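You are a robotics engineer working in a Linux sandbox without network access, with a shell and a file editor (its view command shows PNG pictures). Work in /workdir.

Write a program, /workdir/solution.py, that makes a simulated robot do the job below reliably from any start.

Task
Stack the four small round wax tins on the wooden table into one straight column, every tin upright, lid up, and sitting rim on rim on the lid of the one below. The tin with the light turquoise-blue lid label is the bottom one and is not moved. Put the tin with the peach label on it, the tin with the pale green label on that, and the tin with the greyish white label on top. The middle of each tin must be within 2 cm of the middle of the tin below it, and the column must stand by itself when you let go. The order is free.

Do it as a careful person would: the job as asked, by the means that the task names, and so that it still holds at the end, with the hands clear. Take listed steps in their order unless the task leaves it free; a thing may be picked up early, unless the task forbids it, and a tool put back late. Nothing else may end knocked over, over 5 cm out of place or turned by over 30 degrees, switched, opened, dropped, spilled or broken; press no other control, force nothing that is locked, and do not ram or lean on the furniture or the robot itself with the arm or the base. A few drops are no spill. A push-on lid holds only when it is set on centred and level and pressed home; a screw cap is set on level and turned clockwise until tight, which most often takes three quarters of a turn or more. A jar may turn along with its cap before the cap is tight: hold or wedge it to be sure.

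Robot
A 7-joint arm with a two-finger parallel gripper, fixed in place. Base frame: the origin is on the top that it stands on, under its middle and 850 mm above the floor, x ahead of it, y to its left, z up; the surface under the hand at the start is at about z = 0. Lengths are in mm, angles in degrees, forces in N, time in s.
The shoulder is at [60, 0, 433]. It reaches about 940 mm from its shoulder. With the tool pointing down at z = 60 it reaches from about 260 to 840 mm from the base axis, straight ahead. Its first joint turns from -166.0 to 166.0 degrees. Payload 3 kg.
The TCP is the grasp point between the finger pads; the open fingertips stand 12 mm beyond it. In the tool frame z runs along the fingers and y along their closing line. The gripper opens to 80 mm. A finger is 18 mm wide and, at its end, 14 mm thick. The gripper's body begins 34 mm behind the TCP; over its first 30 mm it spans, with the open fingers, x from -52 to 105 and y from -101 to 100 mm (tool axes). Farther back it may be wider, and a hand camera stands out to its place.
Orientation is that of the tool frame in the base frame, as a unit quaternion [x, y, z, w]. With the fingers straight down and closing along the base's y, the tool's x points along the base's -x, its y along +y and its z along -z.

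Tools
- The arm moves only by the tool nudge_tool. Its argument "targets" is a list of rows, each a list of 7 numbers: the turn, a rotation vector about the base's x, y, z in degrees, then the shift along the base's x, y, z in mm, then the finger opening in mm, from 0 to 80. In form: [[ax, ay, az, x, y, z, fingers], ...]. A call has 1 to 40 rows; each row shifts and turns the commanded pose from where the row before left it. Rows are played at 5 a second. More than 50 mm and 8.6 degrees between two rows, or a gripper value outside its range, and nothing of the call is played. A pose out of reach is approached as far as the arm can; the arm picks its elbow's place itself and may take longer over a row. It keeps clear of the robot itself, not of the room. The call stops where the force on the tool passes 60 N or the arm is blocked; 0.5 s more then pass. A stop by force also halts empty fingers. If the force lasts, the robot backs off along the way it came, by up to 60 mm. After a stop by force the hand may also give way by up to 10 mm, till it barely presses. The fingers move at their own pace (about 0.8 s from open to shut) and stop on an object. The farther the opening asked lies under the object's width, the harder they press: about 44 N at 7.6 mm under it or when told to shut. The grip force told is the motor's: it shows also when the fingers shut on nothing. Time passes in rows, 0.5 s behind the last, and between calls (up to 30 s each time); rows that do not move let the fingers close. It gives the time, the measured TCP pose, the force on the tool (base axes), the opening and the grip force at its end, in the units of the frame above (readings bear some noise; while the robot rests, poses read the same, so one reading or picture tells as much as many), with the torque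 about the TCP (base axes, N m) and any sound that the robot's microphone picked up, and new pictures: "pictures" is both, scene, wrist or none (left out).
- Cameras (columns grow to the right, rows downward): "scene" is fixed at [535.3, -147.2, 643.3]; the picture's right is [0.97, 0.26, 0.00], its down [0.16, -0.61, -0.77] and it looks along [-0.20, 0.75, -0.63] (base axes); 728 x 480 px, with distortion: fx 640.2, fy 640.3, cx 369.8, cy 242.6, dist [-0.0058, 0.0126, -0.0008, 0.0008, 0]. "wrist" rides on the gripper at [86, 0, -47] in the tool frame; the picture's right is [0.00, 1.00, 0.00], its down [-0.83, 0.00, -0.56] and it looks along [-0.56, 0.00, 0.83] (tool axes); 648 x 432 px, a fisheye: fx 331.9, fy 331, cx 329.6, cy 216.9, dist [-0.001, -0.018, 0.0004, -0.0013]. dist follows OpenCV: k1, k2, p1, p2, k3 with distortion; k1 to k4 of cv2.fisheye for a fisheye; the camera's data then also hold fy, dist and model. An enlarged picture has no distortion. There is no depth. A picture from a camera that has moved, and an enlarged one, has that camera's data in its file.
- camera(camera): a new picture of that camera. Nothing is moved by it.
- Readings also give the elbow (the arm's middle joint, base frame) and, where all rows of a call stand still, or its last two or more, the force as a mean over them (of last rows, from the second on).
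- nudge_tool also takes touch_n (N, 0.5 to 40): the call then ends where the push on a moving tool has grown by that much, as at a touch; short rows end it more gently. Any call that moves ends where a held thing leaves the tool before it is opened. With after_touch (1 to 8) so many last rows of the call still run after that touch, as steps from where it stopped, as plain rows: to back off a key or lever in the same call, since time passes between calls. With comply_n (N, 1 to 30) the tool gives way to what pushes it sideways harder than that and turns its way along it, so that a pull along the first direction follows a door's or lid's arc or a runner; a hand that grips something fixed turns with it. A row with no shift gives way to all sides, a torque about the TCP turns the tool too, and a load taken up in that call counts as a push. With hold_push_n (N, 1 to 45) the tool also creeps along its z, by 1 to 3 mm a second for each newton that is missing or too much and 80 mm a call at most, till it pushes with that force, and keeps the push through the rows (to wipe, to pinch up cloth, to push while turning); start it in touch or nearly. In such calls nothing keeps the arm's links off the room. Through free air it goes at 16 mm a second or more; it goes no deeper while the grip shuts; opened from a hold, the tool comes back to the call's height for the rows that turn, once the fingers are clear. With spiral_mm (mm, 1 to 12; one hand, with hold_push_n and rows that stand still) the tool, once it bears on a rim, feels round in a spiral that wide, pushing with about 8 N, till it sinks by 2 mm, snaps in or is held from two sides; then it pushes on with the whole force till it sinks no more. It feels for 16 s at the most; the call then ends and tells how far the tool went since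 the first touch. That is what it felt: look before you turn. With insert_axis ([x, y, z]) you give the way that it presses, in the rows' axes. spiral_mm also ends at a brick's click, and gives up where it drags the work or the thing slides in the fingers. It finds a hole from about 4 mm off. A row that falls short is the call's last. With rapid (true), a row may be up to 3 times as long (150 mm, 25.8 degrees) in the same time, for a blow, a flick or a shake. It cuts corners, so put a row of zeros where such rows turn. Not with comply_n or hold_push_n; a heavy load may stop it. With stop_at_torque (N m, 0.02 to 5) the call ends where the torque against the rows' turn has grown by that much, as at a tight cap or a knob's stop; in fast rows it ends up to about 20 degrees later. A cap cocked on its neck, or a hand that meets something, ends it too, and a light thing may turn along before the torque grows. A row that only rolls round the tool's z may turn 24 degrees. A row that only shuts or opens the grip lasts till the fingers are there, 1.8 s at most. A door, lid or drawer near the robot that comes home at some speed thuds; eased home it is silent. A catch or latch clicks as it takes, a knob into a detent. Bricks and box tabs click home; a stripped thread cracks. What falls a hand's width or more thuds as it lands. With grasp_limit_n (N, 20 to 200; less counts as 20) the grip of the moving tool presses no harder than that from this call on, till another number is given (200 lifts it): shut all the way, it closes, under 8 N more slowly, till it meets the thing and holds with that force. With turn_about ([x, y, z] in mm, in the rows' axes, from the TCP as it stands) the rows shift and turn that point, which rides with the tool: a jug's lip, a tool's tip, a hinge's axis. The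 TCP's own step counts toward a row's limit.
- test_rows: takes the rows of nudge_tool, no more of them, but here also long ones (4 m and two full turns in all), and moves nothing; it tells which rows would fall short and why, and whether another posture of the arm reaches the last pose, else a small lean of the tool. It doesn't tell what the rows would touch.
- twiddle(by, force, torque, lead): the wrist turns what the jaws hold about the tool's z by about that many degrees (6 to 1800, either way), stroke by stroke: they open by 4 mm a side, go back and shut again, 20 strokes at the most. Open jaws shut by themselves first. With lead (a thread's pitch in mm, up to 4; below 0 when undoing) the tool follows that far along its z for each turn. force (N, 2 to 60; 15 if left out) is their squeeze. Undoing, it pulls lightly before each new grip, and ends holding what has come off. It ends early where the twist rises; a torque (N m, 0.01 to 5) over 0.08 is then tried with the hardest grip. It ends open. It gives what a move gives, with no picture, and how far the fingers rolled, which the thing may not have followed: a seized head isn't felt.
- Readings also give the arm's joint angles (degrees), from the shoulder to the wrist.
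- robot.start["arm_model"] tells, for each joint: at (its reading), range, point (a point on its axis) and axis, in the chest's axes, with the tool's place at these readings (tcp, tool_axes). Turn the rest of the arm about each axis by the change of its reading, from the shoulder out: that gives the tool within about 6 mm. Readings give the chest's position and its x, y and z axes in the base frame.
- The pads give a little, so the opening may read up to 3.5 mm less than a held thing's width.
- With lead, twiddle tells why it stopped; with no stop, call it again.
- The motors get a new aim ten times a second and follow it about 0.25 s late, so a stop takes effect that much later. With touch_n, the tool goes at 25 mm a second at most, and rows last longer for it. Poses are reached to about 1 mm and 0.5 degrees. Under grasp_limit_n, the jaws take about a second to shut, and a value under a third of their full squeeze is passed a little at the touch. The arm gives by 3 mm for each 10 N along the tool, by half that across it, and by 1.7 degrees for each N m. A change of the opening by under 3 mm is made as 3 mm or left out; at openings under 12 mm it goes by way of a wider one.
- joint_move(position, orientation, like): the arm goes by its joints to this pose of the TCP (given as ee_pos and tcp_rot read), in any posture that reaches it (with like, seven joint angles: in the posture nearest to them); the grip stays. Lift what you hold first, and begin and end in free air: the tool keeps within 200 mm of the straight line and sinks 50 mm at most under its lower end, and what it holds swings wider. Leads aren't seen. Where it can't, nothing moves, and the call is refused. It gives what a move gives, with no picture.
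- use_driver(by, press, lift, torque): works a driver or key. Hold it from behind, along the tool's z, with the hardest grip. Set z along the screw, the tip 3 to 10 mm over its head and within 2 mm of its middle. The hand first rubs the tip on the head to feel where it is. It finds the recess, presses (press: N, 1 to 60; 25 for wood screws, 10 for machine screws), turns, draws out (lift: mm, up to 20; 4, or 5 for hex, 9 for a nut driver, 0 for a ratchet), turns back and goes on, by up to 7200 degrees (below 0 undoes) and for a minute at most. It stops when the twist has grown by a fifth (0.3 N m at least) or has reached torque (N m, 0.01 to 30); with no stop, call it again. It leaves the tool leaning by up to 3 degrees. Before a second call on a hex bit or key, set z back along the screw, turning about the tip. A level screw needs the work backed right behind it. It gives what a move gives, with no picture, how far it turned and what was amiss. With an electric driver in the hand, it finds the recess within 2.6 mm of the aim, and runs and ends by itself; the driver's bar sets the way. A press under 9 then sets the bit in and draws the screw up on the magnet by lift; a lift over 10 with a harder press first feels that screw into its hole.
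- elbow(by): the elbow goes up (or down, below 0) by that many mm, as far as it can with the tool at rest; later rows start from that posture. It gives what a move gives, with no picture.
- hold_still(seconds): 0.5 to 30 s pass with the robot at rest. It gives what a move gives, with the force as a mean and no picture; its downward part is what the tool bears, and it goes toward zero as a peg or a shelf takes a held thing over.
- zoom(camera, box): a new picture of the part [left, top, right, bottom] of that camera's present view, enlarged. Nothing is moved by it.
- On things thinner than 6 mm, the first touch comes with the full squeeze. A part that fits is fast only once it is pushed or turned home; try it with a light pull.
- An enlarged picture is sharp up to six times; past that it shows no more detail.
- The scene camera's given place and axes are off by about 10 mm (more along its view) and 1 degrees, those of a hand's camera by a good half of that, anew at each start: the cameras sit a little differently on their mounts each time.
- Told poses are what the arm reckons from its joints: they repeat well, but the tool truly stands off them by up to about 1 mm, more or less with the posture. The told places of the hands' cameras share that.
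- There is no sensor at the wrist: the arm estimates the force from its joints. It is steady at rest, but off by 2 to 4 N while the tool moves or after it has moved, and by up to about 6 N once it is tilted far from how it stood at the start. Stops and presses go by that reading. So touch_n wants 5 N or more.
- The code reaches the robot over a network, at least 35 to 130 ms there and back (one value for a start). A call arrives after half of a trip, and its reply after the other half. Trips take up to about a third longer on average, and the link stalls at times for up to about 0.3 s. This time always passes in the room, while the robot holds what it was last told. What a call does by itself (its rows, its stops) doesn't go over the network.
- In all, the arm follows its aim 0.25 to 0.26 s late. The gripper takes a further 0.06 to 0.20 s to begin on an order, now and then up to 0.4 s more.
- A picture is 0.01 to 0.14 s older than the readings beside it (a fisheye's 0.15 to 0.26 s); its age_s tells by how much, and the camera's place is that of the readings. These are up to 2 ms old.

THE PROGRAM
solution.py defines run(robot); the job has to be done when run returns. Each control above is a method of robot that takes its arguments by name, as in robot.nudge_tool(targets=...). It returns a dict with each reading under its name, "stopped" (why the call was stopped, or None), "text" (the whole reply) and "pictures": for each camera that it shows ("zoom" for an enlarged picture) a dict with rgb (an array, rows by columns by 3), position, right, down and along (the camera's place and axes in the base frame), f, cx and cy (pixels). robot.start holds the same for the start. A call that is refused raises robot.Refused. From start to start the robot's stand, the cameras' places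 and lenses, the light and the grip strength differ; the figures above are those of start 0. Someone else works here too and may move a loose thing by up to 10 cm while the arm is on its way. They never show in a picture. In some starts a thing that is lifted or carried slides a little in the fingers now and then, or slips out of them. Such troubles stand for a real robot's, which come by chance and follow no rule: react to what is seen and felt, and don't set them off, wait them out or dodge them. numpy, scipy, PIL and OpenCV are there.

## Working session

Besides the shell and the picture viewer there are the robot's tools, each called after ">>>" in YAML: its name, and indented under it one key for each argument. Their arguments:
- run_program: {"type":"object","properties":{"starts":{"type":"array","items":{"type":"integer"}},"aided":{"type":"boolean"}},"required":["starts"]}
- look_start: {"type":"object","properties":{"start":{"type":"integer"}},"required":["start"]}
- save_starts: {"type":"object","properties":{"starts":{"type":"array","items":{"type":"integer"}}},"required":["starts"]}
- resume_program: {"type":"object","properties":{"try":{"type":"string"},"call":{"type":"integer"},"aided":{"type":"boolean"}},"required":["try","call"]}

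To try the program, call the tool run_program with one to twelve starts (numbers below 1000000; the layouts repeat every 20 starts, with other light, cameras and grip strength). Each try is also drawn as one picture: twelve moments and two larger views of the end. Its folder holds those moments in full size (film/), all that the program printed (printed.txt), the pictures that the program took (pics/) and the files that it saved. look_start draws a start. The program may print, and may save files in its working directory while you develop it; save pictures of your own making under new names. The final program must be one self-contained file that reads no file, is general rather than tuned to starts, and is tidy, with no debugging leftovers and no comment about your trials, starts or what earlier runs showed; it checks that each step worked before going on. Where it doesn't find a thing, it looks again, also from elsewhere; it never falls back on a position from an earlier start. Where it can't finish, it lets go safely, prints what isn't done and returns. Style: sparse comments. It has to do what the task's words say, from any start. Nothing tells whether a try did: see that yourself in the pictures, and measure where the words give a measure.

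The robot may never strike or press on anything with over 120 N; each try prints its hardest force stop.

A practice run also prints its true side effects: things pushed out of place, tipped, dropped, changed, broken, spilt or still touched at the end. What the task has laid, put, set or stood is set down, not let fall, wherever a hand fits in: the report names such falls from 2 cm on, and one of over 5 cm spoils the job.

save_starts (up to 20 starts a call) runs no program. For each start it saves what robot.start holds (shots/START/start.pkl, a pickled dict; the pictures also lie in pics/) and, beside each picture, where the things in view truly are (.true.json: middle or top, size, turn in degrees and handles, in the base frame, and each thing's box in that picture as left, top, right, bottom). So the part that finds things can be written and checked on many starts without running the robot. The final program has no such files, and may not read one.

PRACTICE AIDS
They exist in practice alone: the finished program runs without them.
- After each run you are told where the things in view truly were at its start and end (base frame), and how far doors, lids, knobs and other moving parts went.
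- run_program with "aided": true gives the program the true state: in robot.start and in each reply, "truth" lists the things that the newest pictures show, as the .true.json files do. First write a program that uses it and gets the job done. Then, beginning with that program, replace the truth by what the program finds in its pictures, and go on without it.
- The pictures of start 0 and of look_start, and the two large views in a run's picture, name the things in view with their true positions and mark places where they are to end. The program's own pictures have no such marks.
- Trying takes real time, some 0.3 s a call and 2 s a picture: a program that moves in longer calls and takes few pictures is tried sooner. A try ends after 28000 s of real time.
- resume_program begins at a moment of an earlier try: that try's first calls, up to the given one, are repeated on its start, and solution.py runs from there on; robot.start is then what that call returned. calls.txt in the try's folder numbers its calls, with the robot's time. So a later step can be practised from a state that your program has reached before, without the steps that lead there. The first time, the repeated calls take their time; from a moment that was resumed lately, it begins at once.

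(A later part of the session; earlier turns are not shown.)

```bash
cd /workdir && cat core.py
```

```text
"""Stack four wax tins into one column: blue at the bottom, then peach, green and white."""
import copy
import itertools
from dataclasses import dataclass

import cv2
import numpy as np
from scipy import ndimage
from scipy.optimize import least_squares
from scipy.spatial.transform import Rotation

ORDER = ("blue", "peach", "green", "white")
# Label hues in neutral light, as log(red / green) and log(blue / green).
HUES = {"blue": (-0.27, 0.02), "peach": (0.2, -0.21), "green": (-0.19, -0.13), "white": (0.0, 0.0)}
ROUGH_RADIUS = 33.0
ROUGH_HEIGHT = 42.0
UP = np.array([0.0, 0.0, 1.0])
# Some lean lets the camera see the held lid; more lean gives more reach.
LEANS = range(15, 41, 5)
# Boxes round the open fingertips, fingers, body and camera, in the tool frame.
HAND = np.array([[(-9, -54, -10), (9, 54, 12)], [(-12, -68, -34), (12, 68, -10)],
                 [(-55, -104, -200), (45, 104, -34)], [(0, -25, -130), (112, 25, -34)]], float)
# Corners of the raised plate that is part of the robot's base.
PLATE = np.array([(-200, -125, 100), (140, -125, 100), (140, 225, 100), (-200, 225, 100)], float)


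# ---------------------------------------------------------------- seeing

@dataclass
class Lid:
    centre: np.ndarray
    radius: float
    support: float
    ink: float
    hue: np.ndarray
    view: "View"

    @property
    def label(self):
        return np.array([*self.hue, 0.7 * self.ink])

    def at_radius(self, radius):
        """Where the lid is along its line of sight if it truly has this radius."""
        return self.view.position + (self.centre - self.view.position) * radius / self.radius


class View:
    """A picture with its camera; mount is a correction (shift, turn) in the camera's axes."""

    def __init__(self, picture, mount=np.zeros(6)):
        self.picture = picture
        self.rgb = np.asarray(picture["rgb"], np.float32)
        axes = np.array([picture["right"], picture["down"], picture["along"]], float).T
        self.position = np.asarray(picture["position"], float) + axes @ mount[:3]
        self.axes = axes @ Rotation.from_rotvec(mount[3:], degrees=True).as_matrix()

    def project(self, points):
        pic = self.picture
        x, y, z = np.moveaxis((points - self.position) @ self.axes, -1, 0)
        k = pic.get("dist", np.zeros(5))
        side = np.hypot(x, y) + 1e-9
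        angle = np.arctan2(side, z)
        if pic.get("model") == "fisheye":
            scale = angle * np.polyval([k[3], k[2], k[1], k[0], 1], angle ** 2) / side
            u, v = x * scale, y * scale
        else:
            x, y = x / np.maximum(z, 1), y / np.maximum(z, 1)
            r2 = x * x + y * y
            scale = np.polyval([k[4], k[1], k[0], 1], r2)
            u = x * scale + 2 * k[2] * x * y + k[3] * (r2 + 2 * x * x)
            v = y * scale + 2 * k[3] * x * y + k[2] * (r2 + 2 * y * y)
        u = u * pic["f"] + pic["cx"]
        v = v * pic.get("fy", pic["f"]) + pic["cy"]
        rows, cols = self.rgb.shape[:2]
        seen = (angle < np.radians(60)) & (u >= 0) & (u <= cols - 1) & (v >= 0) & (v <= rows - 1)
        return np.clip(u, 0, cols - 1), np.clip(v, 0, rows - 1), seen

    def sample(self, points):
        """Colours at a 2-D array of points in the base frame, and which of them are in view."""
        u, v, seen = self.project(points)
        return cv2.remap(self.rgb, u.astype(np.float32), v.astype(np.float32), cv2.INTER_LINEAR), seen


def level_grid(middle, half, step):
    ticks = np.arange(-half, half + step, step)
    x, y = np.meshgrid(ticks, ticks)
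    return middle + np.stack([x, y, np.zeros_like(x)], -1)


def polar_grid(middle, radii, spokes=90):
    a = np.linspace(0, 2 * np.pi, spokes, endpoint=False)
    return middle + np.stack([np.cos(a), np.sin(a), 0 * a], -1)[:, None] * radii[None, :, None]


def woodiness(rgb):
    """High on the table and on the tins' walls, which mirror it; zero on a lid's grey ring."""
    return np.maximum(rgb[..., 0] - 1.15 * rgb[..., 2], 0)


def fit_circle(points, tolerance):
    """The circle that most of the points agree with: centre, radius and how many do."""
    terms = np.c_[2 * points, np.ones(len(points))]
    squares = (points ** 2).sum(1)

    def through(chosen):
        a, b, c = np.linalg.lstsq(terms[chosen], squares[chosen], rcond=None)[0]
        radius = np.sqrt(max(c + a * a + b * b, 0))
        return np.array([a, b]), radius, np.abs(np.hypot(*(points - [a, b]).T) - radius) < tolerance

    rng = np.random.default_rng(0)
    fit = max((through(rng.choice(len(points), 3, replace=False)) for _ in range(40)),
              key=lambda f: f[2].sum())
    for _ in range(2):
        if fit[2].sum() >= 3:
            fit = through(fit[2])
    return fit[0], fit[1], fit[2].sum()


def fit_lid(view, centre, radius):
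    """Trace a level lid's outer edge near the guess and read its label; None if there is none."""
    for _ in range(2):
        radii = radius * np.linspace(0.8, 1.25, 61)
        grid = polar_grid(centre, radii)
        rgb, seen = view.sample(grid)
        rise = ndimage.gaussian_filter1d(woodiness(rgb), 3, axis=1, order=1, mode="nearest")
        usable = seen.all(1) & (rise.max(1) > 0.8)
        if usable.sum() < 30:
            return None
        edge = grid[np.arange(len(grid)), rise.argmax(1)][usable]
        shift, radius, count = fit_circle((edge - centre)[:, :2], 0.035 * radius)
        if not 15 < radius < 60:
            return None
        centre = centre + [*shift, 0]
    rgb, seen = view.sample(polar_grid(centre, 0.7 * radius * np.sqrt(np.linspace(0.01, 1, 25))))
    if seen.mean() < 0.7:
        return None
    label = rgb[seen]
    light = label.sum(1)
    paper = np.median(label[light >= np.median(light)], axis=0) + 1
    ink = np.mean(light < 0.75 * paper.sum())
    return Lid(centre, radius, count / len(grid), ink, np.log(paper[[0, 2]] / paper[1]), view)


def find_lids(view, z, radius, slack=0.12):
    """All labelled lids of about this radius at about this height, the clearest first."""
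    drop = view.position[2] - z
    if drop < 30:
        return []
    step = float(np.clip(drop / 250, 1.0, 2.5))
    grid = level_grid(np.array([*view.position[:2], z]), min(2.2 * drop, 1300), step)
    rgb, seen = view.sample(grid)
    wood = cv2.GaussianBlur(woodiness(rgb), (0, 0), 2.0 / step)
    gy, gx = np.gradient(wood, step)
    weight = seen / (np.hypot(gx, gy) + 3.0)
    gx, gy = (gx * weight).astype(np.float32), (gy * weight).astype(np.float32)
    n = int(1.5 * radius / step)
    ky, kx = np.mgrid[-n:n + 1, -n:n + 1] * step
    kr = np.hypot(kx, ky) + 1e-9
    sizes = radius * np.array([1 - slack * 0.7, 1, 1 + slack * 0.7])
    scores = []
    for size in sizes:
        ring = np.exp(-0.5 * ((kr - size) / 1.5) ** 2)
        ring /= ring.sum() * kr
        scores.append(cv2.filter2D(gx, -1, ring * kx) + cv2.filter2D(gy, -1, ring * ky))
    score, which = np.max(scores, 0), np.argmax(scores, 0)
    peaks = np.argwhere((score > 0.25) & (score == ndimage.maximum_filter(score, n)))
    lids = []
    for peak in sorted(map(tuple, peaks), key=lambda p: -score[p])[:14]:
        lid = fit_lid(view, grid[peak], sizes[which[peak]])
        if (lid and lid.support > 0.5 and 0.04 < lid.ink < 0.5 and abs(lid.radius / radius - 1) < slack
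                and all(np.linalg.norm(lid.centre - other.centre) > radius for other in lids)):
            lids.append(lid)
    return sorted(lids, key=lambda lid: -lid.support)


def group_sightings(lids):
    """Sort lids from several pictures into groups that show the same tin, the most seen first."""
    groups = []
    for lid in lids:
        for group in groups:
            if (np.linalg.norm(group[-1].centre - lid.centre) < 60
                    and np.linalg.norm(group[-1].label - lid.label) < 0.14):
                group.append(lid)
                break
        else:
            groups.append([lid])
    return sorted(groups, key=len, reverse=True)[:7]


def match_palette(groups):
    """How each label looks to this camera, whatever its colour cast; None unless all are seen."""
    reference = np.array([HUES[colour] for colour in ORDER])
    reference -= reference.mean(0)
    labels = [np.median([lid.label for lid in group], axis=0) for group in groups]
    best, least = None, 0.12
    for chosen in itertools.permutations(labels, len(ORDER)):
        hues = np.array(chosen)[:, :2] - np.mean(chosen, axis=0)[:2]
        gain = np.clip((hues * reference).sum() / (reference ** 2).sum(), 0.6, 1.6)
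        error = np.linalg.norm(hues / gain - reference, axis=1).max()
        if error < least:
            best, least = dict(zip(ORDER, chosen)), error
    return best


def calibrate(groups):
    """From lids seen from several sides: the hand camera's mount error, lid height and radius."""
    def errors(x):
        turn = Rotation.from_rotvec(x[3:6], degrees=True).as_matrix()
        out = [x[:3] / 12, x[3:6] / 1.0]
        for group, place in zip(groups, x[8:].reshape(-1, 2)):
            for lid in group:
                eye, axes = lid.view.position, lid.view.axes
                ray = axes @ turn @ axes.T @ (lid.at_radius(x[7]) - eye)
                miss = eye + axes @ x[:3] + ray - [*place, x[6]]
                miss -= 0.6 * ray * (miss @ ray) / (ray @ ray)
                out.append(miss * lid.support ** 2 / (0.5 + np.linalg.norm(lid.centre - eye) / 500))
        return np.concatenate(out)

    first = groups[0][0]
    x = np.r_[np.zeros(6), first.centre[2], first.radius, np.ravel([g[0].centre[:2] for g in groups])]
    for loss in ("soft_l1", "cauchy"):
        x = least_squares(errors, x, loss=loss, f_scale=1.5).x
    return x[:6], x[6], x[7]


def edge_view(view, blur):
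    """The same view, showing the strength of edges instead of colours."""
    soft = np.log(cv2.GaussianBlur(view.rgb, (0, 0), 1.5) + 15)
    slope = np.hypot(*np.gradient(soft, axis=(0, 1))).max(2)
    edges = copy.copy(view)
    edges.rgb = cv2.GaussianBlur(slope ** 2 / (slope ** 2 + 0.04 ** 2), (0, 0), blur)
    return edges


def lattice(*ticks):
    return np.stack(np.meshgrid(*ticks), -1).reshape(-1, len(ticks))


class HeldTin:
    """Follows a gripped tin's lid as it slides between the pads or tips about their closing line."""

    def __init__(self, colour, lid, radius, view, position, rotation):
        self.colour = colour
        self.lid = rotation.inv().apply(lid - position) * [1, 0, 1]
        self.up = rotation.inv().apply(UP)
        self.ahead = np.cross(self.up, [0, 1, 0])
        self.slide = np.zeros(3)  # mm ahead, mm up, degrees of tip
        self.first = (view, position, rotation)
        spots = lattice(*[np.arange(-1.1, 1.1, 0.045) * radius] * 2)
        self.spots = spots[(np.hypot(*spots.T) < 1.1 * radius) & (spots[:, 0] > -0.2 * radius)]
        self.spots = self.spots[view.project(self.points(self.slide[None], position, rotation))[2][0]]

    def slid(self, x, z, slide):
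        """Where a point x ahead of the lid's middle and z above it gets to, seen from the TCP."""
        x, z, tip = x + self.lid @ self.ahead, z + self.lid @ self.up, np.radians(slide[2])
        return slide[0] + x * np.cos(tip) - z * np.sin(tip), slide[1] + x * np.sin(tip) + z * np.cos(tip)

    def points(self, slides, position, rotation):
        ahead, up, across = rotation.apply([self.ahead, self.up, [0, 1, 0]])
        x, z = self.slid(self.spots[:, :1], 0, slides.T[:, :, None, None])
        return position + x * ahead + z * up + self.spots[:, 1:] * across

    def patterns(self, slides, blur, view, position, rotation):
        values, seen = edge_view(view, blur).sample(self.points(slides, position, rotation))
        values = seen * (values - (values * seen).sum(1, keepdims=True) / (seen.sum(1, keepdims=True) + 1))
        return values / (np.linalg.norm(values, axis=1, keepdims=True) + 1e-6)

    def track(self, view, position, rotation):
        shifts = np.arange(-15, 16, 2.5)
        trials = lattice(shifts, shifts, np.arange(-36, 37, 4))
        for blur, step in ((5, 1.2), (3, 0.7), (2, 0.4), (1, 0.3), (1, 0)):
            wanted = self.patterns(np.zeros((1, 3)), blur, *self.first)[0]
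            match = self.patterns(trials, blur, view, position, rotation) @ wanted
            match -= np.abs(trials - self.slide) @ [0.004, 0.004, 0.001]
            best = trials[np.argsort(-match)[:12]]
            trials = (best[:, None] + step * lattice(*[[-1, 0, 1]] * 3) * [1, 1, 2]).reshape(-1, 3)
        print("   slide", best[0], round(match.max(), 2))  # DEV
        if match.max() > 0.35:
            self.slide = best[0]

    def foot(self, height):
        """The middle of the tin's bottom in the tool frame."""
        x, z = self.slid(0, -height, self.slide)
        return x * self.ahead + z * self.up


# ---------------------------------------------------------------- moving

class Setback(Exception):
    """A step did not work out; it can be tried again."""


class Stuck(Exception):
    """The job cannot be finished."""


@dataclass
class Pose:
    """twist: where the hand camera stands, 0 away from the shoulder and -180 toward it.
    lean: how far the fingers point from straight down toward the camera's side."""
    position: np.ndarray
    twist: float
    lean: float

    def at(self, position):
        return Pose(np.asarray(position, float), self.twist, self.lean)

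    def at_height(self, z):
        return self.at([*self.position[:2], z])

    def raised(self, by):
        return self.at(self.position + by * UP)


class Arm:
    OPEN = 80.0

    def __init__(self, robot):
        self.robot = robot
        self.state = robot.start
        self.opening = self.OPEN
        model = robot.start["arm_model"]
        shoulder, elbow, wrist = np.array(model["point"])[[1, 3, 5]]
        self.shoulder = shoulder + robot.start["chest position"]
        self.span = np.linalg.norm(elbow - shoulder) + np.linalg.norm(wrist - elbow)
        hand = np.array(model["tcp"]) - wrist
        self.hand_length = abs(hand @ self.rotation.apply(UP))
        self.hand_offset = np.sqrt(hand @ hand - self.hand_length ** 2)

    @property
    def position(self):
        return np.array(self.state["ee_pos"], float)

    @property
    def rotation(self):
        return Rotation.from_quat(self.state["tcp_rot"])

    @property
    def pose(self):
        x, y, z = self.rotation.as_matrix().T
        twist = np.degrees(np.arctan2(y[0], -y[1])) - self.bearing(self.position)
        return Pose(self.position, (twist + 315) % 360 - 315, np.degrees(np.arctan2(x[2], -z[2])))

    def bearing(self, point):
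        return np.degrees(np.arctan2(point[1] - self.shoulder[1], point[0] - self.shoulder[0]))

    def outward(self, point):
        way = (point - self.shoulder) * [1, 1, 0]
        return way / np.linalg.norm(way)

    def rotation_at(self, pose):
        angles = [self.bearing(pose.position) + pose.twist, 180, pose.lean]
        return Rotation.from_euler("ZXY", angles, degrees=True)

    def stretch(self, pose):
< truncated lines 357-507 >
...  for twist in range(-225, 1, 15) for lean in leans), key=cost)
        if self.arm.stretch(poses[0]) > self.arm.span - 15:
            return poses[0]
        return next((pose for pose in poses[:12] if self.arm.reaches(approach(pose), pose)), poses[0])

    def above(self, pose):
        return pose.raised(70)

    def beside(self, pose):
        """From here the camera sees the landing place past the held tin."""
        ahead = np.cross(UP, self.arm.rotation_at(pose).apply([0, 1, 0]))
        return pose.at(pose.position - (2 * self.radius + 6) * ahead + 32 * UP)

    # ---- finding the tins

    def rough_middle(self):
        """Roughly where the tins are; the hand rises and turns until a camera shows some."""
        for twist in (None, -180, -90, 0, -270):
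            if twist is not None:
                self.travel(Pose(np.array([*self.arm.position[:2], 380.0]), twist, 0))
            for camera in ("scene", "wrist"):
                view = View(self.robot.camera(camera=camera)["pictures"][camera])
                lids = find_lids(view, self.lid_z, self.radius, 0.2)[:len(ORDER)]
                clear = [lid.centre for lid in lids if lid.support > 0.7]
                if clear:
                    return np.mean(clear, axis=0)
        raise Stuck("no tin was found")

    def survey(self, altitude):
        """See the tins from several sides, to tell them apart and to correct the hand camera."""
        middle = self.rough_middle()
        outward = self.arm.outward(middle)
        distance = (middle - self.arm.shoulder) @ outward
        middle += (np.clip(distance, 470, 640) - distance) * outward
        lids, pictures = [], []
        for out, twist, lean in ((-120, -180, 0), (-100, -90, 0), (100, -90, 0), (0, -60, 35), (100, 0, 10)):
            self.travel(Pose(middle + out * outward + altitude * UP, twist, lean))
            pictures.append(self.arm.picture())
            lids += find_lids(View(pictures[-1]), self.lid_z, self.radius, 0.22)
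        groups = group_sightings(lids)
        self.palette = match_palette(groups)
        if not self.palette:
            raise Setback("the four labels were not all seen")
        self.mount, self.lid_z, self.radius = calibrate(groups)
        self.height = ROUGH_HEIGHT * self.radius / ROUGH_RADIUS
        print("calib", [len(g) for g in groups], self.mount, self.lid_z, self.radius)  # DEV
        for picture in pictures:
            self.note(picture, [0])
        if len(self.tins) < len(ORDER):
            self.palette = None
            raise Setback("the four tins were not all placed")

    def level(self, lid):
        return max(0, round((lid[2] - self.lid_z) / self.height))

    def unlikeness(self, lid, colour):
        stood_there = colour in self.tins and np.linalg.norm(lid.at_radius(self.radius) - self.tins[colour]) < 15
        return np.linalg.norm(lid.label - self.palette[colour]) - 0.08 * stood_there

    def note(self, picture, levels):
        """Update the tins' places from a picture of the hand camera; returns the colours seen."""
        view = View(picture, self.mount)
        lids = [lid for level in levels for lid in find_lids(view, self.lid_z + level * self.height, self.radius)]
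        seen = set()
        for lid in sorted(lids, key=lambda lid: -lid.support):
            colour = min(ORDER, key=lambda colour: self.unlikeness(lid, colour))
            if colour in seen or self.unlikeness(lid, colour) > 0.16 or (self.held and colour == self.held.colour):
                continue
            seen.add(colour)
            centre = lid.at_radius(self.radius)
            sharp = lid.support > 0.6 and np.linalg.norm(centre - view.position) < 200
            print("   saw", colour, centre, round(lid.support, 2), round(self.unlikeness(lid, colour), 2), sharp)  # DEV
            if sharp or colour not in self.tins or np.linalg.norm(centre - self.tins[colour]) > 25:
                self.relocate(colour, centre)
        return seen

    def relocate(self, colour, centre):
        """A stacked tin that turns up elsewhere at the same height was moved with its column."""
        index = ORDER.index(colour)
        if self.seated(colour, self.radius) and self.level(centre) == index:
            shift = centre - self.tins[colour]
            if np.linalg.norm(shift) > self.radius:
                for lower in ORDER[:index]:
                    self.tins[lower] = self.tins[lower] + shift
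        self.tins[colour] = centre

    def look(self):
        top = max(map(self.level, self.tins.values()))
        return self.note(self.arm.picture(), range(min(top + 2, len(ORDER))))

    def search(self, colour):
        """Look from higher up: where the tin was, at each lid the scene camera shows, and round about."""
        last = self.tins[colour]

        def places():
            yield last, np.clip(self.arm.pose.twist, -180, 0)
            scene = View(self.robot.camera(camera="scene")["pictures"]["scene"])
            others = [lid for other, lid in self.tins.items() if other != colour]
            lids = [lid.centre for lid in find_lids(scene, self.lid_z, self.radius, 0.2)]
            for lid in sorted(lids, key=lambda lid: -np.linalg.norm(others - lid, axis=1).min())[:2]:
                yield lid, -45
            yield last, -150
            yield np.mean(others, axis=0), -90

        for place, twist in places():
            pose = Pose(np.array([*place[:2], self.lid_z + 220]), twist, self.arm.pose.lean if self.held else 20)
            while self.arm.stretch(pose) > self.arm.span - 20:
                pose = pose.at(pose.position - 10 * self.arm.outward(place))
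            self.travel(pose)
            if colour in self.look():
                return
        raise Stuck(f"the {colour} tin is nowhere to be seen standing lid up")

    def seated(self, colour, tolerance):
        index = ORDER.index(colour)
        if index == 0 or any(lower not in self.tins for lower in ORDER[:index + 1]):
            return False
        offset = self.tins[colour] - self.tins[ORDER[index - 1]]
        return np.linalg.norm(offset[:2]) < tolerance and abs(offset[2] - self.height) < 12

    # ---- handling the tins

    def grasp_for(self, colour):
        """At full stretch the fingers may hold a tin a little short of its middle; None beyond that."""
        lid = self.tins[colour]
        pose = self.choose_pose(lid, LEANS, self.above)
        for short, spare in ((0, 8), (3, 6), (6, 4), (9, 2)):
            grasp = pose.at(pose.position - short * self.arm.outward(lid))
            if self.arm.stretch(grasp) < self.arm.span - spare:
                return grasp
        return None

    def fingertip_on(self, lid):
        """The pose that lays the outer open fingertip as far onto the lid as the arm reaches."""
        for past_middle in np.arange(6, 3 - self.radius, -1):
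            spot = lid + past_middle * self.arm.outward(lid)
            poses = []
            for twist, lean in itertools.product(range(-42, -20, 3), range(52, 63, 2)):
                pose = Pose(spot, twist, lean)
                for _ in range(2):
                    pose = pose.at(spot - self.arm.rotation_at(pose).apply([-9, -50, 12]))
                poses.append(pose)
            pose = min(poses, key=self.arm.stretch)
            if self.arm.stretch(pose) < self.arm.span - 2:
                print("   tip", past_middle, pose)  # DEV
                return pose
        return None

    def draw_nearer(self, colour):
        """Slide a tin that is too far to grasp toward the robot with a fingertip on its lid."""
        lid = self.tins[colour]
        pose = self.fingertip_on(lid)
        if pose is None or self.room(pose, lid) < 5:
            raise Stuck(f"the {colour} tin is out of reach")
        self.travel(pose.raised(8))
        self.arm.picture()  # DEV
        if not self.feel_down(pose, 8, force=5):
            raise Setback(f"the fingertip missed the {colour} tin")
        pose = self.arm.pose.raised(-1)
        self.go(pose)
        for _ in range(3):
            pose = pose.at(pose.position - 6 * self.arm.outward(lid))
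            self.go(pose, step=2)
            self.arm.picture()  # DEV
        self.go(pose.raised(8), step=2)
        self.go(pose.raised(70))
        self.look()
        raise Stuck("dev")

    def pick(self, colour):
        for _ in range(8):
            if abs(self.arm.state["joint angles"][4]) > 105:
                self.unwind(Pose(self.arm.position, np.clip(self.arm.pose.twist, -180, -15), LEANS[0]))
            lid = self.tins[colour]
            grasp = self.grasp_for(colour)
            if grasp is None:
                self.draw_nearer(colour)
                continue
            self.travel(self.above(grasp))
            if colour not in self.look():
                self.search(colour)
            elif np.linalg.norm(self.tins[colour] - lid) < 4:
                break
        else:
            raise Setback(f"the hand did not get over the {colour} tin")
        grasp = grasp.at(grasp.position + self.tins[colour] - lid)
        print("grasp", colour, grasp, round(self.room(grasp, lid)), round(self.arm.stretch(grasp) - self.arm.span))  # DEV
        try:
            self.go(grasp.raised(45), grasp, step=6, touch_n=8)
        except Setback:
            self.blocked.append(grasp)
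            raise
        if abs(self.arm.grip(0) - 2 * self.radius + 1) > 4.5:
            raise Setback(f"the fingers did not close on the middle of the {colour} tin")
        lid = self.tins.pop(colour)
        if self.level(lid) == 0:
            self.vacated.append(lid)
        view = View(self.arm.picture(), self.mount)
        self.held = HeldTin(colour, lid, self.radius, view, self.arm.position, self.arm.rotation)

    def check_slide(self, picture):
        self.check_hold()
        self.held.track(View(picture, self.mount), self.arm.position, self.arm.rotation)
        if abs(self.held.slide[2]) > 20:
            raise Setback(f"the {self.held.colour} tin has tipped too far in the fingers")

    def landing(self, pose, spot):
        """The pose, shifted so that the held tin just touches down with its bottom round the spot."""
        sag = self.radius * abs(np.sin(np.radians(self.held.slide[2])))
        return pose.at(spot + sag * UP - self.arm.rotation_at(pose).apply(self.held.foot(self.height)))

    def release(self, spot):
        self.arm.picture()  # DEV
        self.arm.grip(2 * self.radius - 1.5, 2 * self.radius + 2, Arm.OPEN)
        self.arm.picture()  # DEV
        self.tins[self.held.colour] = spot + self.height * UP
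        self.held = None
        self.go(self.above(self.arm.pose), step=20)

    def place(self, colour):
        column = ORDER[:ORDER.index(colour)]
        below = column[-1]
        for _ in range(5):
            lid = self.tins[below]
            pose = self.choose_pose(lid + self.height * UP, [self.arm.pose.lean], self.beside)
            self.travel(self.beside(self.landing(pose, lid)))
            seen = self.look()
            self.check_slide(self.arm.state["pictures"]["wrist"])
            if below not in seen:
                self.search(below)
            elif np.linalg.norm(self.tins[below] - lid) < 12:
                break
        else:
            raise Setback(f"the hand did not get to the {below} tin")
        if not all(self.seated(lower, 18) for lower in column[1:]):
            raise Setback("the column has come apart")
        lid = self.tins[below]
        self.go(self.landing(pose, lid).raised(15), step=25)
        self.check_slide(self.arm.picture())
        pose = self.landing(pose, lid)
        self.go(pose.raised(9), step=4, touch_n=6)
        if not self.feel_down(pose, 10):
            raise Setback(f"the {colour} tin did not touch down on the {below} one")
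        print("touch", self.arm.position - pose.position)  # DEV
        self.release(lid)
        if colour not in self.look():
            self.search(colour)
        print("placed", colour, self.tins[colour] - self.tins[below])  # DEV

    def put_back(self):
        """Set the held tin down on a free place on the table."""
        def crowding(place):
            gap = min(np.linalg.norm((place - lid)[:2]) for lid in self.tins.values())
            return 10 * max(0, 120 - gap) + np.linalg.norm(place - self.arm.position)

        place = min(self.vacated, key=crowding)
        pose = self.choose_pose(place, [self.arm.pose.lean], self.above)
        spot = place - self.height * UP
        while self.arm.stretch(self.landing(pose, spot).raised(-10)) > self.arm.span - 5:
            spot = spot - 2 * self.arm.outward(spot)
        pose = self.landing(pose, spot)
        self.travel(pose.raised(20))
        if not self.feel_down(pose, 15):
            raise Setback("the table was not felt")
        self.release(spot)

    def free_hand(self):
        if self.held:
            self.put_back()
        elif self.arm.opening != Arm.OPEN:
            self.arm.grip(Arm.OPEN)

    def stands(self, tolerance):
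        """With the hand drawn clear, is the column still complete?"""
        if not all(self.seated(colour, tolerance) for colour in ORDER[1:]):
            return False
        top = self.tins[ORDER[-1]]
        self.travel(self.choose_pose(top, LEANS, self.above).raised(110))
        if ORDER[-1] not in self.look():
            self.search(ORDER[-1])
        return all(self.seated(colour, tolerance + 2) for colour in ORDER[1:])

    def work(self):
        for turn in range(20):
            # A tin that sits visibly off centre is set again, but not for ever.
            tolerance = 5 if turn < 10 else 15
            try:
                self.free_hand()
                if not self.palette:
                    if turn > 3:
                        raise Stuck("the four tins could not be told apart")
                    self.survey(180 + 30 * turn)
                if self.stands(tolerance):
                    return
                colour = next(colour for colour in ORDER[1:] if not self.seated(colour, tolerance))
                self.pick(colour)
                self.place(colour)
            except (Setback, self.robot.Refused) as trouble:
                print(f"Trying again: {trouble}")
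        raise Stuck("too many setbacks")

    def withdraw(self):
        for _ in range(3):
            try:
                self.free_hand()
                here = self.arm.pose
                self.go(here.at_height(max(here.position[2], self.lid_z + 260)))
                return
            except (Setback, self.robot.Refused) as trouble:
                print(f"While withdrawing: {trouble}")


def run(robot):
    job = Stacker(robot)
    try:
        job.work()
        print("The four tins stand in one column.")
    except Stuck as trouble:
        left = [colour for colour in ORDER[1:] if not job.seated(colour, 20)]
        print(f"Not done: {trouble}. Not stacked: {', '.join(left) or 'none, but the column is unconfirmed'}.")
    job.withdraw()
```

```bash
cd /workdir && cat dev_far.py dev_tail.py summ.py ed.py; ls runs
```

```text
_survey = Stacker.survey
def survey(self, altitude):
    _survey(self, altitude)
    lid = self.tins['peach']
    u = self.arm.outward(lid)
    want = FAR(self.robot)
    self.travel(self.above(self.grasp_for('peach'))); self.look()
    lid = self.tins['peach']; u = self.arm.outward(lid)
    d = min(want, 888) - (lid - self.arm.shoulder) @ u
    a = Pose(lid - (33 + 14 + 6) * u - 4 * UP, 0, 40)
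    self.travel(a.raised(60)); self.arm.grip(0); self.travel(a)
    self.arm.move(a.at(a.position + (d + 6) * u), step=5, touch_n=10)
    self.arm.move(self.arm.pose.at(self.arm.position - 10 * u), self.arm.pose.raised(70)); self.arm.grip(80); self.look()
    lid = self.tins['peach']; u = self.arm.outward(lid)
    d = want - (lid - self.arm.shoulder) @ u
    if d > 5:
        goal = lid + d * u
        pose = Pose(goal - 22 * u, -36, 60)
        for _ in range(2): pose = pose.at(goal - (self.radius + 5) * u - 6 * UP - self.arm.rotation_at(pose).apply([-9, -50, 12]))
        a = pose.at(pose.position - (d + 6) * u)
        self.travel(a)
        self.arm.move(pose, step=5, touch_n=10)
        self.arm.move(self.arm.pose.at(self.arm.position - 10 * u), self.arm.pose.raised(70)); self.look()
    print('DEV far at', (self.tins['peach'] - self.arm.shoulder) @ u)
Stacker.survey = survey


_run = run
def run(robot):
    import pickle, builtins
    np.set_printoptions(precision=2, suppress=True, linewidth=170)
    log = [('start', {}, robot.start)]
    f = open('trace.txt', 'w')
    globals()['print'] = lambda *a, **k: builtins.print(*a, file=f, flush=True)
    class W:
        def __getattr__(s, n):
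            a = getattr(robot, n)
            if n in ('start', 'Refused'): return a
            def call(**k):
                r = a(**k); log.append((n, k, r))
                if 'ee_pos' in r:
                    extra = {x: y for x, y in r.items() if x not in robot.start and not x.startswith('joints allow') and x not in ('truth', 'stops so far') and 'mean' not in x}
                    print(f"#{len(log)-1} t={r['clock']} n={len(k.get('targets', []))} p={r['ee_pos']} F={r['ft_force']} w={r['width']}/{r['gripper_force']} q={np.round(r['joint angles']).astype(int).tolist()} {str(extra or "")[:130]}")
                else: print(f"#{len(log)-1} {n} {r['text'][:150]}")
                if r.get('pictures') and r.get('truth'):
                    print('   TRUE', [(t['centre'], t['tilt']) for t in r['truth'] if t['name'] == 'candle tin'])
                return r
            return call
    try: _run(W())
    finally:
        pickle.dump(log, open('log.pkl', 'wb')); f.close()
import sys,re,glob
for p in sorted(sum((glob.glob(f'runs/{a}/trace.txt') for a in sys.argv[1:]),[])):
    print('==',p[5:-10])
    for l in open(p):
        l=l.rstrip()
        if l.startswith(('   saw','   TRUE')): continue
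        if l.startswith('#'):
            if '{' not in l or 'force on the tool changed' in l: continue
        l=l.replace('Pose(position=array(','')
        print(l[:260])
class Ed:
    def __init__(s,p='core.py'): s.p=p;s.s=open(p).read()
    def rep(s,a,b):
        assert s.s.count(a)>=1,a
        s.s=s.s.replace(a,b)
    def between(s,a,b,new):
        i=s.s.index(a);j=s.s.index(b,i);s.s=s.s[:i]+new+s.s[j:]
    def save(s): open(s.p,'w').write(s.s)
002_start13
003_start13
006_start13
006_start9
007_start0
007_start1
007_start10
007_start16
007_start18
007_start19
007_start2
007_start3
007_start4
007_start5
007_start6
007_start7
008_start10
008_start13
009_start10
009_start13
010_start10
010_start13
```

```bash
cd /workdir && sed -n 355,512p core.py
```

```text
    def stretch(self, pose):
        """The distance from shoulder to wrist that the pose needs."""
        axis = self.rotation_at(pose).apply(UP)
        way = pose.position - self.hand_length * axis - self.shoulder
        return np.hypot(way @ axis, np.linalg.norm(np.cross(way, axis)) - self.hand_offset)

    def rows(self, waypoints, step, turn_step=7.5):
        """Rows through the waypoints, swinging round the shoulder and easing in and out of each."""
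        def polar(pose):
            return np.array([np.linalg.norm((pose.position - self.shoulder)[:2]), self.bearing(pose.position),
                             pose.position[2], pose.twist, pose.lean])

        rows, last, rotation = [], self.pose, self.rotation
        for goal in waypoints:
            a, b = polar(last), polar(goal)
            out, swing, rise, twist, lean = b - a
            length = np.linalg.norm([out, np.radians(swing) * max(a[0], b[0]), rise])
            count = int(1.3 * max(length / step, np.hypot(swing + twist, lean) / turn_step)) + 1
            t = np.arange(1, count + 1) / count
            for share in t - 0.3 * np.sin(2 * np.pi * t) / (2 * np.pi):
                r, bearing, z, twist, lean = a + (b - a) * share
                flat = self.shoulder[:2] + r * np.array([np.cos(np.radians(bearing)), np.sin(np.radians(bearing))])
                pose = Pose(np.array([*flat, z]), twist, lean)
                turn = (self.rotation_at(pose) * rotation.inv()).as_rotvec(degrees=True)
                turn *= min(1, 1.12 * turn_step / (np.linalg.norm(turn) + 1e-9))
                rows.append([*turn, *(pose.position - last.position), self.opening])
                last, rotation = pose, Rotation.from_rotvec(turn, degrees=True) * rotation
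        return rows

    def play(self, rows, **options):
        """Returns why the rows were stopped, or None."""
        for first in range(0, len(rows), 40):
            self.state = self.robot.nudge_tool(targets=np.array(rows[first:first + 40]).tolist(), **options)
            if self.state["stopped"]:
                break
        return self.state["stopped"]

    def move(self, *waypoints, step=40, **options):
        return self.play(self.rows(waypoints, step), **options)

    def reaches(self, *waypoints):
        rows = np.array(self.rows(waypoints, step=150, turn_step=30)[:40])
        return "short" not in self.robot.test_rows(targets=rows.tolist())["text"]

    def move_unwound(self, pose):
        """Go to the pose by the joints, into the posture with the elbow up and the forearm unrolled."""
        self.state = self.robot.joint_move(
            position=pose.position.tolist(), orientation=self.rotation_at(pose).as_quat().tolist(),
            like=[float(self.bearing(pose.position)), 30, 0, 110, 0, 30, float(-180 - pose.twist)])

    def grip(self, *openings):
        self.opening = openings[-1]
        self.play([[0] * 6 + [opening] for opening in openings for _ in range(2)])
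        return self.state["width"]

    def picture(self):
        """The hand camera's picture lags, so the arm rests a moment first."""
        self.play([[0] * 6 + [self.opening]], pictures="wrist")
        return self.state["pictures"]["wrist"]


# ---------------------------------------------------------------- the job

class Stacker:
    def __init__(self, robot):
        self.robot = robot
        self.arm = Arm(robot)
        self.mount = np.zeros(6)
        self.radius = ROUGH_RADIUS
        self.height = ROUGH_HEIGHT
        self.lid_z = ROUGH_HEIGHT  # of a tin that stands on the table
        self.palette = None
        self.tins = {}  # colour: the middle of its lid, as last seen
        self.vacated = []  # places on the table that tins were taken from
        self.blocked = []  # grasps that met something on the way down
        self.held = None

    # ---- getting about

    def check_hold(self):
        state = self.arm.state
        if self.held and (state["width"] < 1.4 * self.radius or "left the tool" in (state["stopped"] or "")):
            colour, self.held = self.held.colour, None
            self.tins[colour] = np.array([*self.arm.position[:2], self.lid_z])
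            raise Setback(f"the {colour} tin slipped out of the fingers")

    def go(self, *waypoints, **options):
        for _ in range(2):
            stopped = self.arm.move(*waypoints, **options)
            self.check_hold()
            if stopped:
                raise Setback(stopped)
            miss = np.linalg.norm(self.arm.position - waypoints[-1].position)
            if miss < 4:
                return
            if miss > 45:
                break
            waypoints = waypoints[-1:]
        raise Setback("the arm fell short of its goal")

    def feel_down(self, pose, depth, force=6):
        """Lower through the pose until something is touched; returns whether it was."""
        stopped = self.arm.move(pose.raised(-depth), step=2.2, touch_n=force)
        self.check_hold()
        return bool(stopped)

    def skyline(self):
        return max([self.lid_z] + [lid[2] for lid in self.tins.values()])

    def unwind(self, goal):
        """A move by the joints swings the hand, so it is made well above the tins."""
        here = self.arm.pose
        z = max(self.skyline() + 150, here.position[2])
        self.go(here.at_height(z))
        self.arm.move_unwound(goal.at_height(z))
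        self.check_hold()

    def travel(self, goal):
        """Up, across and down, so that hand and load pass over all tins."""
        z = self.skyline() + 55
        over = goal.at_height(z) if goal.position[2] < z - 8 else goal
        route = [self.arm.pose.at_height(z), over] if self.arm.position[2] < z - 8 else [over]
        if not self.arm.reaches(*route, goal):
            self.unwind(goal)
            route = [over]
        self.go(*route, step=25 if self.held else 40)
        if over is not goal:
            self.go(goal, step=6, touch_n=10)

    def room(self, pose, lid):
        """The least gap from the open hand to the robot's plate and the tins beside this lid."""
        rim = polar_grid(np.zeros(3), self.radius * np.array([0, 0.5, 1]), 24).reshape(-1, 3)
        tops = [other + rim for other in self.tins.values() if np.linalg.norm((other - lid)[:2]) > self.radius]
        tops = np.concatenate(tops + [np.linspace(PLATE, np.roll(PLATE, 1, 0), 30).reshape(-1, 3)])
        points = np.concatenate([tops - down * UP for down in range(0, 81, 20)])
        local = self.arm.rotation_at(pose).inv().apply(points - pose.position)[:, None]
        outside = np.maximum(HAND[:, 0] - local, local - HAND[:, 1])
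        return (np.linalg.norm(np.maximum(outside, 0), axis=2) + np.minimum(outside.max(2), 0)).min()

    def choose_pose(self, lid, leans, approach):
        """A hand pose round a tin with this lid: in reach, with room, and with little turning."""
        now = self.arm.pose.twist

        def cost(pose):
            stretch = self.arm.stretch(pose)
            failed = sum(np.linalg.norm(old.position - pose.position) < 20 and abs(old.twist - pose.twist) < 40
                         for old in self.blocked)
            return (10 * max(0, stretch - self.arm.span + 15) + max(0, 380 - stretch) + 60 * failed
                    + 5 * max(0, 25 - self.room(pose, lid)) + 0.05 * abs(pose.twist - now) + 0.5 * pose.lean)

        poses = sorted((Pose(lid - (20 - 0.2 * lean) * UP, twist, lean)
                        for twist in range(-225, 1, 15) for lean in leans), key=cost)
        if self.arm.stretch(poses[0]) > self.arm.span - 15:
            return poses[0]
        return next((pose for pose in poses[:12] if self.arm.reaches(approach(pose), pose)), poses[0])

    def above(self, pose):
        return pose.raised(70)
```

```bash
cd /workdir && cut -c1-250 runs/010_start13/trace.txt | tail -70; ls runs/010_start13 runs/010_start13/film
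```

```text
#1 camera taken
   TRUE [([908.0, 86.0, 11.0], 0), ([756.0, 100.0, 11.0], 0), ([609.0, 55.0, 11.0], 0), ([477.0, 72.0, 11.0], 0)]
#2 test_rows every row is in reach
#3 t=2.1 n=5 p=[551.1, 65.5, 221.6] F=[1.7, -0.3, 0.6] w=80.0/0.0 q=[-6, 13, 14, 139, -6, 29, 5] 
#4 t=2.9 n=1 p=[551.5, 65.2, 221.7] F=[1.4, -0.5, 0.4] w=80.0/0.0 q=[-7, 13, 14, 138, -6, 29, 4] 
   TRUE [([908.0, 86.0, 11.0], 0), ([756.0, 100.0, 11.0], 0), ([609.0, 55.0, 11.0], 0), ([477.0, 72.0, 11.0], 0)]
#5 test_rows every row is in reach
#6 t=7.2 n=16 p=[571.6, 66.7, 221.7] F=[0.6, 1.4, -0.6] w=80.0/0.1 q=[-19, 17, 26, 134, -14, 32, -80] 
#7 t=8.0 n=1 p=[571.6, 66.7, 221.7] F=[0.6, 1.4, -0.5] w=80.0/0.0 q=[-19, 17, 26, 134, -14, 32, -80] 
   TRUE [([908.0, 86.0, 11.0], 0), ([756.0, 100.0, 11.0], 0), ([609.0, 55.0, 11.0], 0), ([477.0, 72.0, 11.0], 0)]
#8 test_rows every row is in reach
#9 t=10.4 n=7 p=[770.0, 93.4, 222.2] F=[-0.5, 0.1, 0.1] w=80.0/0.2 q=[-9, 46, 21, 85, -18, 53, -80] 
#10 t=11.2 n=1 p=[770.0, 93.2, 222.3] F=[-1.2, -0.1, -0.3] w=80.0/0.0 q=[-9, 46, 21, 85, -18, 53, -80] 
   TRUE [([908.0, 86.0, 11.0], 0), ([756.0, 100.0, 11.0], 0), ([609.0, 55.0, 11.0], 0), ([477.0, 72.0, 11.0], 0)]
#11 test_rows every row is in reach
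#12 t=14.1 n=9 p=[669.8, 81.5, 222.3] F=[0.5, 0.8, -1.3] w=80.0/0.1 q=[7, 27, 5, 118, -65, 37, -62] 
#13 t=14.8 n=1 p=[669.9, 81.4, 222.1] F=[0.5, 0.8, -1.4] w=80.0/0.1 q=[7, 27, 5, 118, -65, 37, -62] 
   TRUE [([908.0, 86.0, 11.0], 0), ([756.0, 100.0, 11.0], 0), ([609.0, 55.0, 11.0], 0), ([477.0, 72.0, 11.0], 0)]
#14 test_rows every row is in reach
#15 t=18.4 n=12 p=[770.3, 91.7, 222.3] F=[-0.4, -0.1, -1.0] w=80.0/0.0 q=[-22, 46, 34, 94, -36, 41, -159] 
#16 t=19.1 n=1 p=[770.1, 92.0, 222.2] F=[-0.5, -0.1, -0.7] w=80.0/0.0 q=[-22, 46, 34, 94, -37, 40, -159] 
   TRUE [([908.0, 86.0, 11.0], 0), ([756.0, 100.0, 11.0], 0), ([609.0, 55.0, 11.0], 0), ([477.0, 72.0, 11.0], 0)]
calib [5, 5, 4, 4] [-3.85  2.89 -0.78 -0.57  0.36  0.21] 32.157819492487526 33.22074693957001
   saw green [609.72  54.96  31.12] 1.0 0.01 False
   saw blue [755.22  99.94  31.58] 1.0 0.02 False
   saw peach [895.52  84.04  37.72] 0.81 0.05 False
   saw white [476.92  71.68  30.95] 0.69 0.01 False
   saw green [609.38  55.47  31.04] 1.0 -0.07 False
   saw blue [756.21 100.79  31.32] 1.0 -0.08 False
   saw white [476.21  71.76  31.36] 1.0 -0.06 False
   saw peach [904.09  84.4   35.63] 0.77 -0.07 False
   saw blue [755.15 100.73  30.57] 1.0 -0.08 False
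   saw peach [908.15  85.95  31.64] 1.0 -0.07 False
   saw white [478.58  70.82  34.05] 1.0 -0.07 False
   saw green [609.56  54.7   33.68] 1.0 -0.07 False
   saw blue [755.46 100.24  31.34] 1.0 -0.08 False
   saw green [609.25  54.98  32.7 ] 1.0 -0.08 False
   saw peach [907.08  85.66  33.21] 1.0 -0.06 False
   saw blue [755.39  99.71  32.69] 1.0 -0.07 False
   saw green [611.97  55.55  35.13] 1.0 -0.06 False
   saw white [483.49  71.97  36.42] 1.0 -0.06 False
#17 test_rows every row is in reach
#18 t=23.5 n=6 p=[895.9, 84.4, 95.2] F=[-0.7, 1.0, -2.1] w=80.0/0.1 q=[2, 75, 3, 58, -54, 12, -120] 
#19 t=24.3 n=1 p=[895.9, 84.2, 95.2] F=[-0.6, 0.9, -2.0] w=80.0/0.1 q=[2, 75, 2, 58, -54, 11, -119] 
   TRUE [([908.0, 86.0, 11.0], 0), ([756.0, 100.0, 11.0], 0), ([609.0, 55.0, 11.0], 0), ([477.0, 72.0, 11.0], 0)]
   saw peach [906.62  85.4   31.04] 1.0 0.03 True
#20 test_rows every row is in reach
#21 t=25.9 n=3 p=[854.0, 79.9, 87.5] F=[0.9, -0.8, -1.0] w=80.0/0.0 q=[-3, 70, 4, 71, -61, -2, -126] 
#22 t=27.7 n=2 p=[853.8, 80.6, 87.1] F=[0.9, -0.2, -0.8] w=0.0/50.0 q=[-3, 70, 3, 71, -61, -3, -126] 
#23 test_rows every row is in reach
#24 t=28.6 n=1 p=[854.2, 79.9, 87.3] F=[0.8, 0.3, -0.8] w=0.0/50.2 q=[-4, 70, 5, 71, -61, -2, -128] 
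#25 t=32.0 n=14 p=[854.4, 80.4, 30.8] F=[0.9, 0.1, 4.8] w=0.0/49.8 q=[-4, 80, 5, 62, -60, -2, -130] 
#26 t=35.7 n=12 p=[896.6, 84.8, 24.4] F=[-0.1, -0.4, -0.9] w=0.0/49.7 q=[-6, 95, 21, 39, -52, 9, -152] 
#27 t=37.1 n=4 p=[896.9, 83.9, 93.4] F=[1.7, 0.1, -1.6] w=0.0/49.8 q=[-8, 79, 16, 58, -56, 7, -142] 
#28 t=38.9 n=2 p=[896.8, 84.1, 93.9] F=[1.5, 0.9, -0.6] w=80.0/0.1 q=[-8, 79, 16, 58, -56, 7, -142] 
#29 t=39.7 n=1 p=[896.9, 84.3, 94.0] F=[1.5, 0.9, -0.6] w=80.0/0.1 q=[-8, 79, 16, 58, -56, 7, -142] 
   TRUE [([1001.0, 117.0, 11.0], 0), ([766.0, 105.0, 11.0], 0), ([609.0, 55.0, 11.0], 0), ([477.0, 72.0, 11.0], 0)]
   saw peach [1000.41  116.3    31.22] 1.0 0.02 True
DEV far at 947.670947947263
Not done: the peach tin is out of reach. Not stacked: peach, green, white.
#30 t=42.1 n=7 p=[896.3, 84.1, 291.6] F=[0.3, 0.5, -0.9] w=80.0/0.0 q=[-16, 54, 27, 77, -51, 17, -148] 
runs/010_start13:
calls.txt
film
film.png
log.pkl
pics
printed.txt
solution.py
trace.txt

runs/010_start13/film:
00_0s.png
01_0s.png
02_0s.png
03_7s.png
04_14s.png
05_19s.png
06_19s.png
07_24s.png
08_32s.png
09_37s.png
10_37s.png
11_42s.png
```

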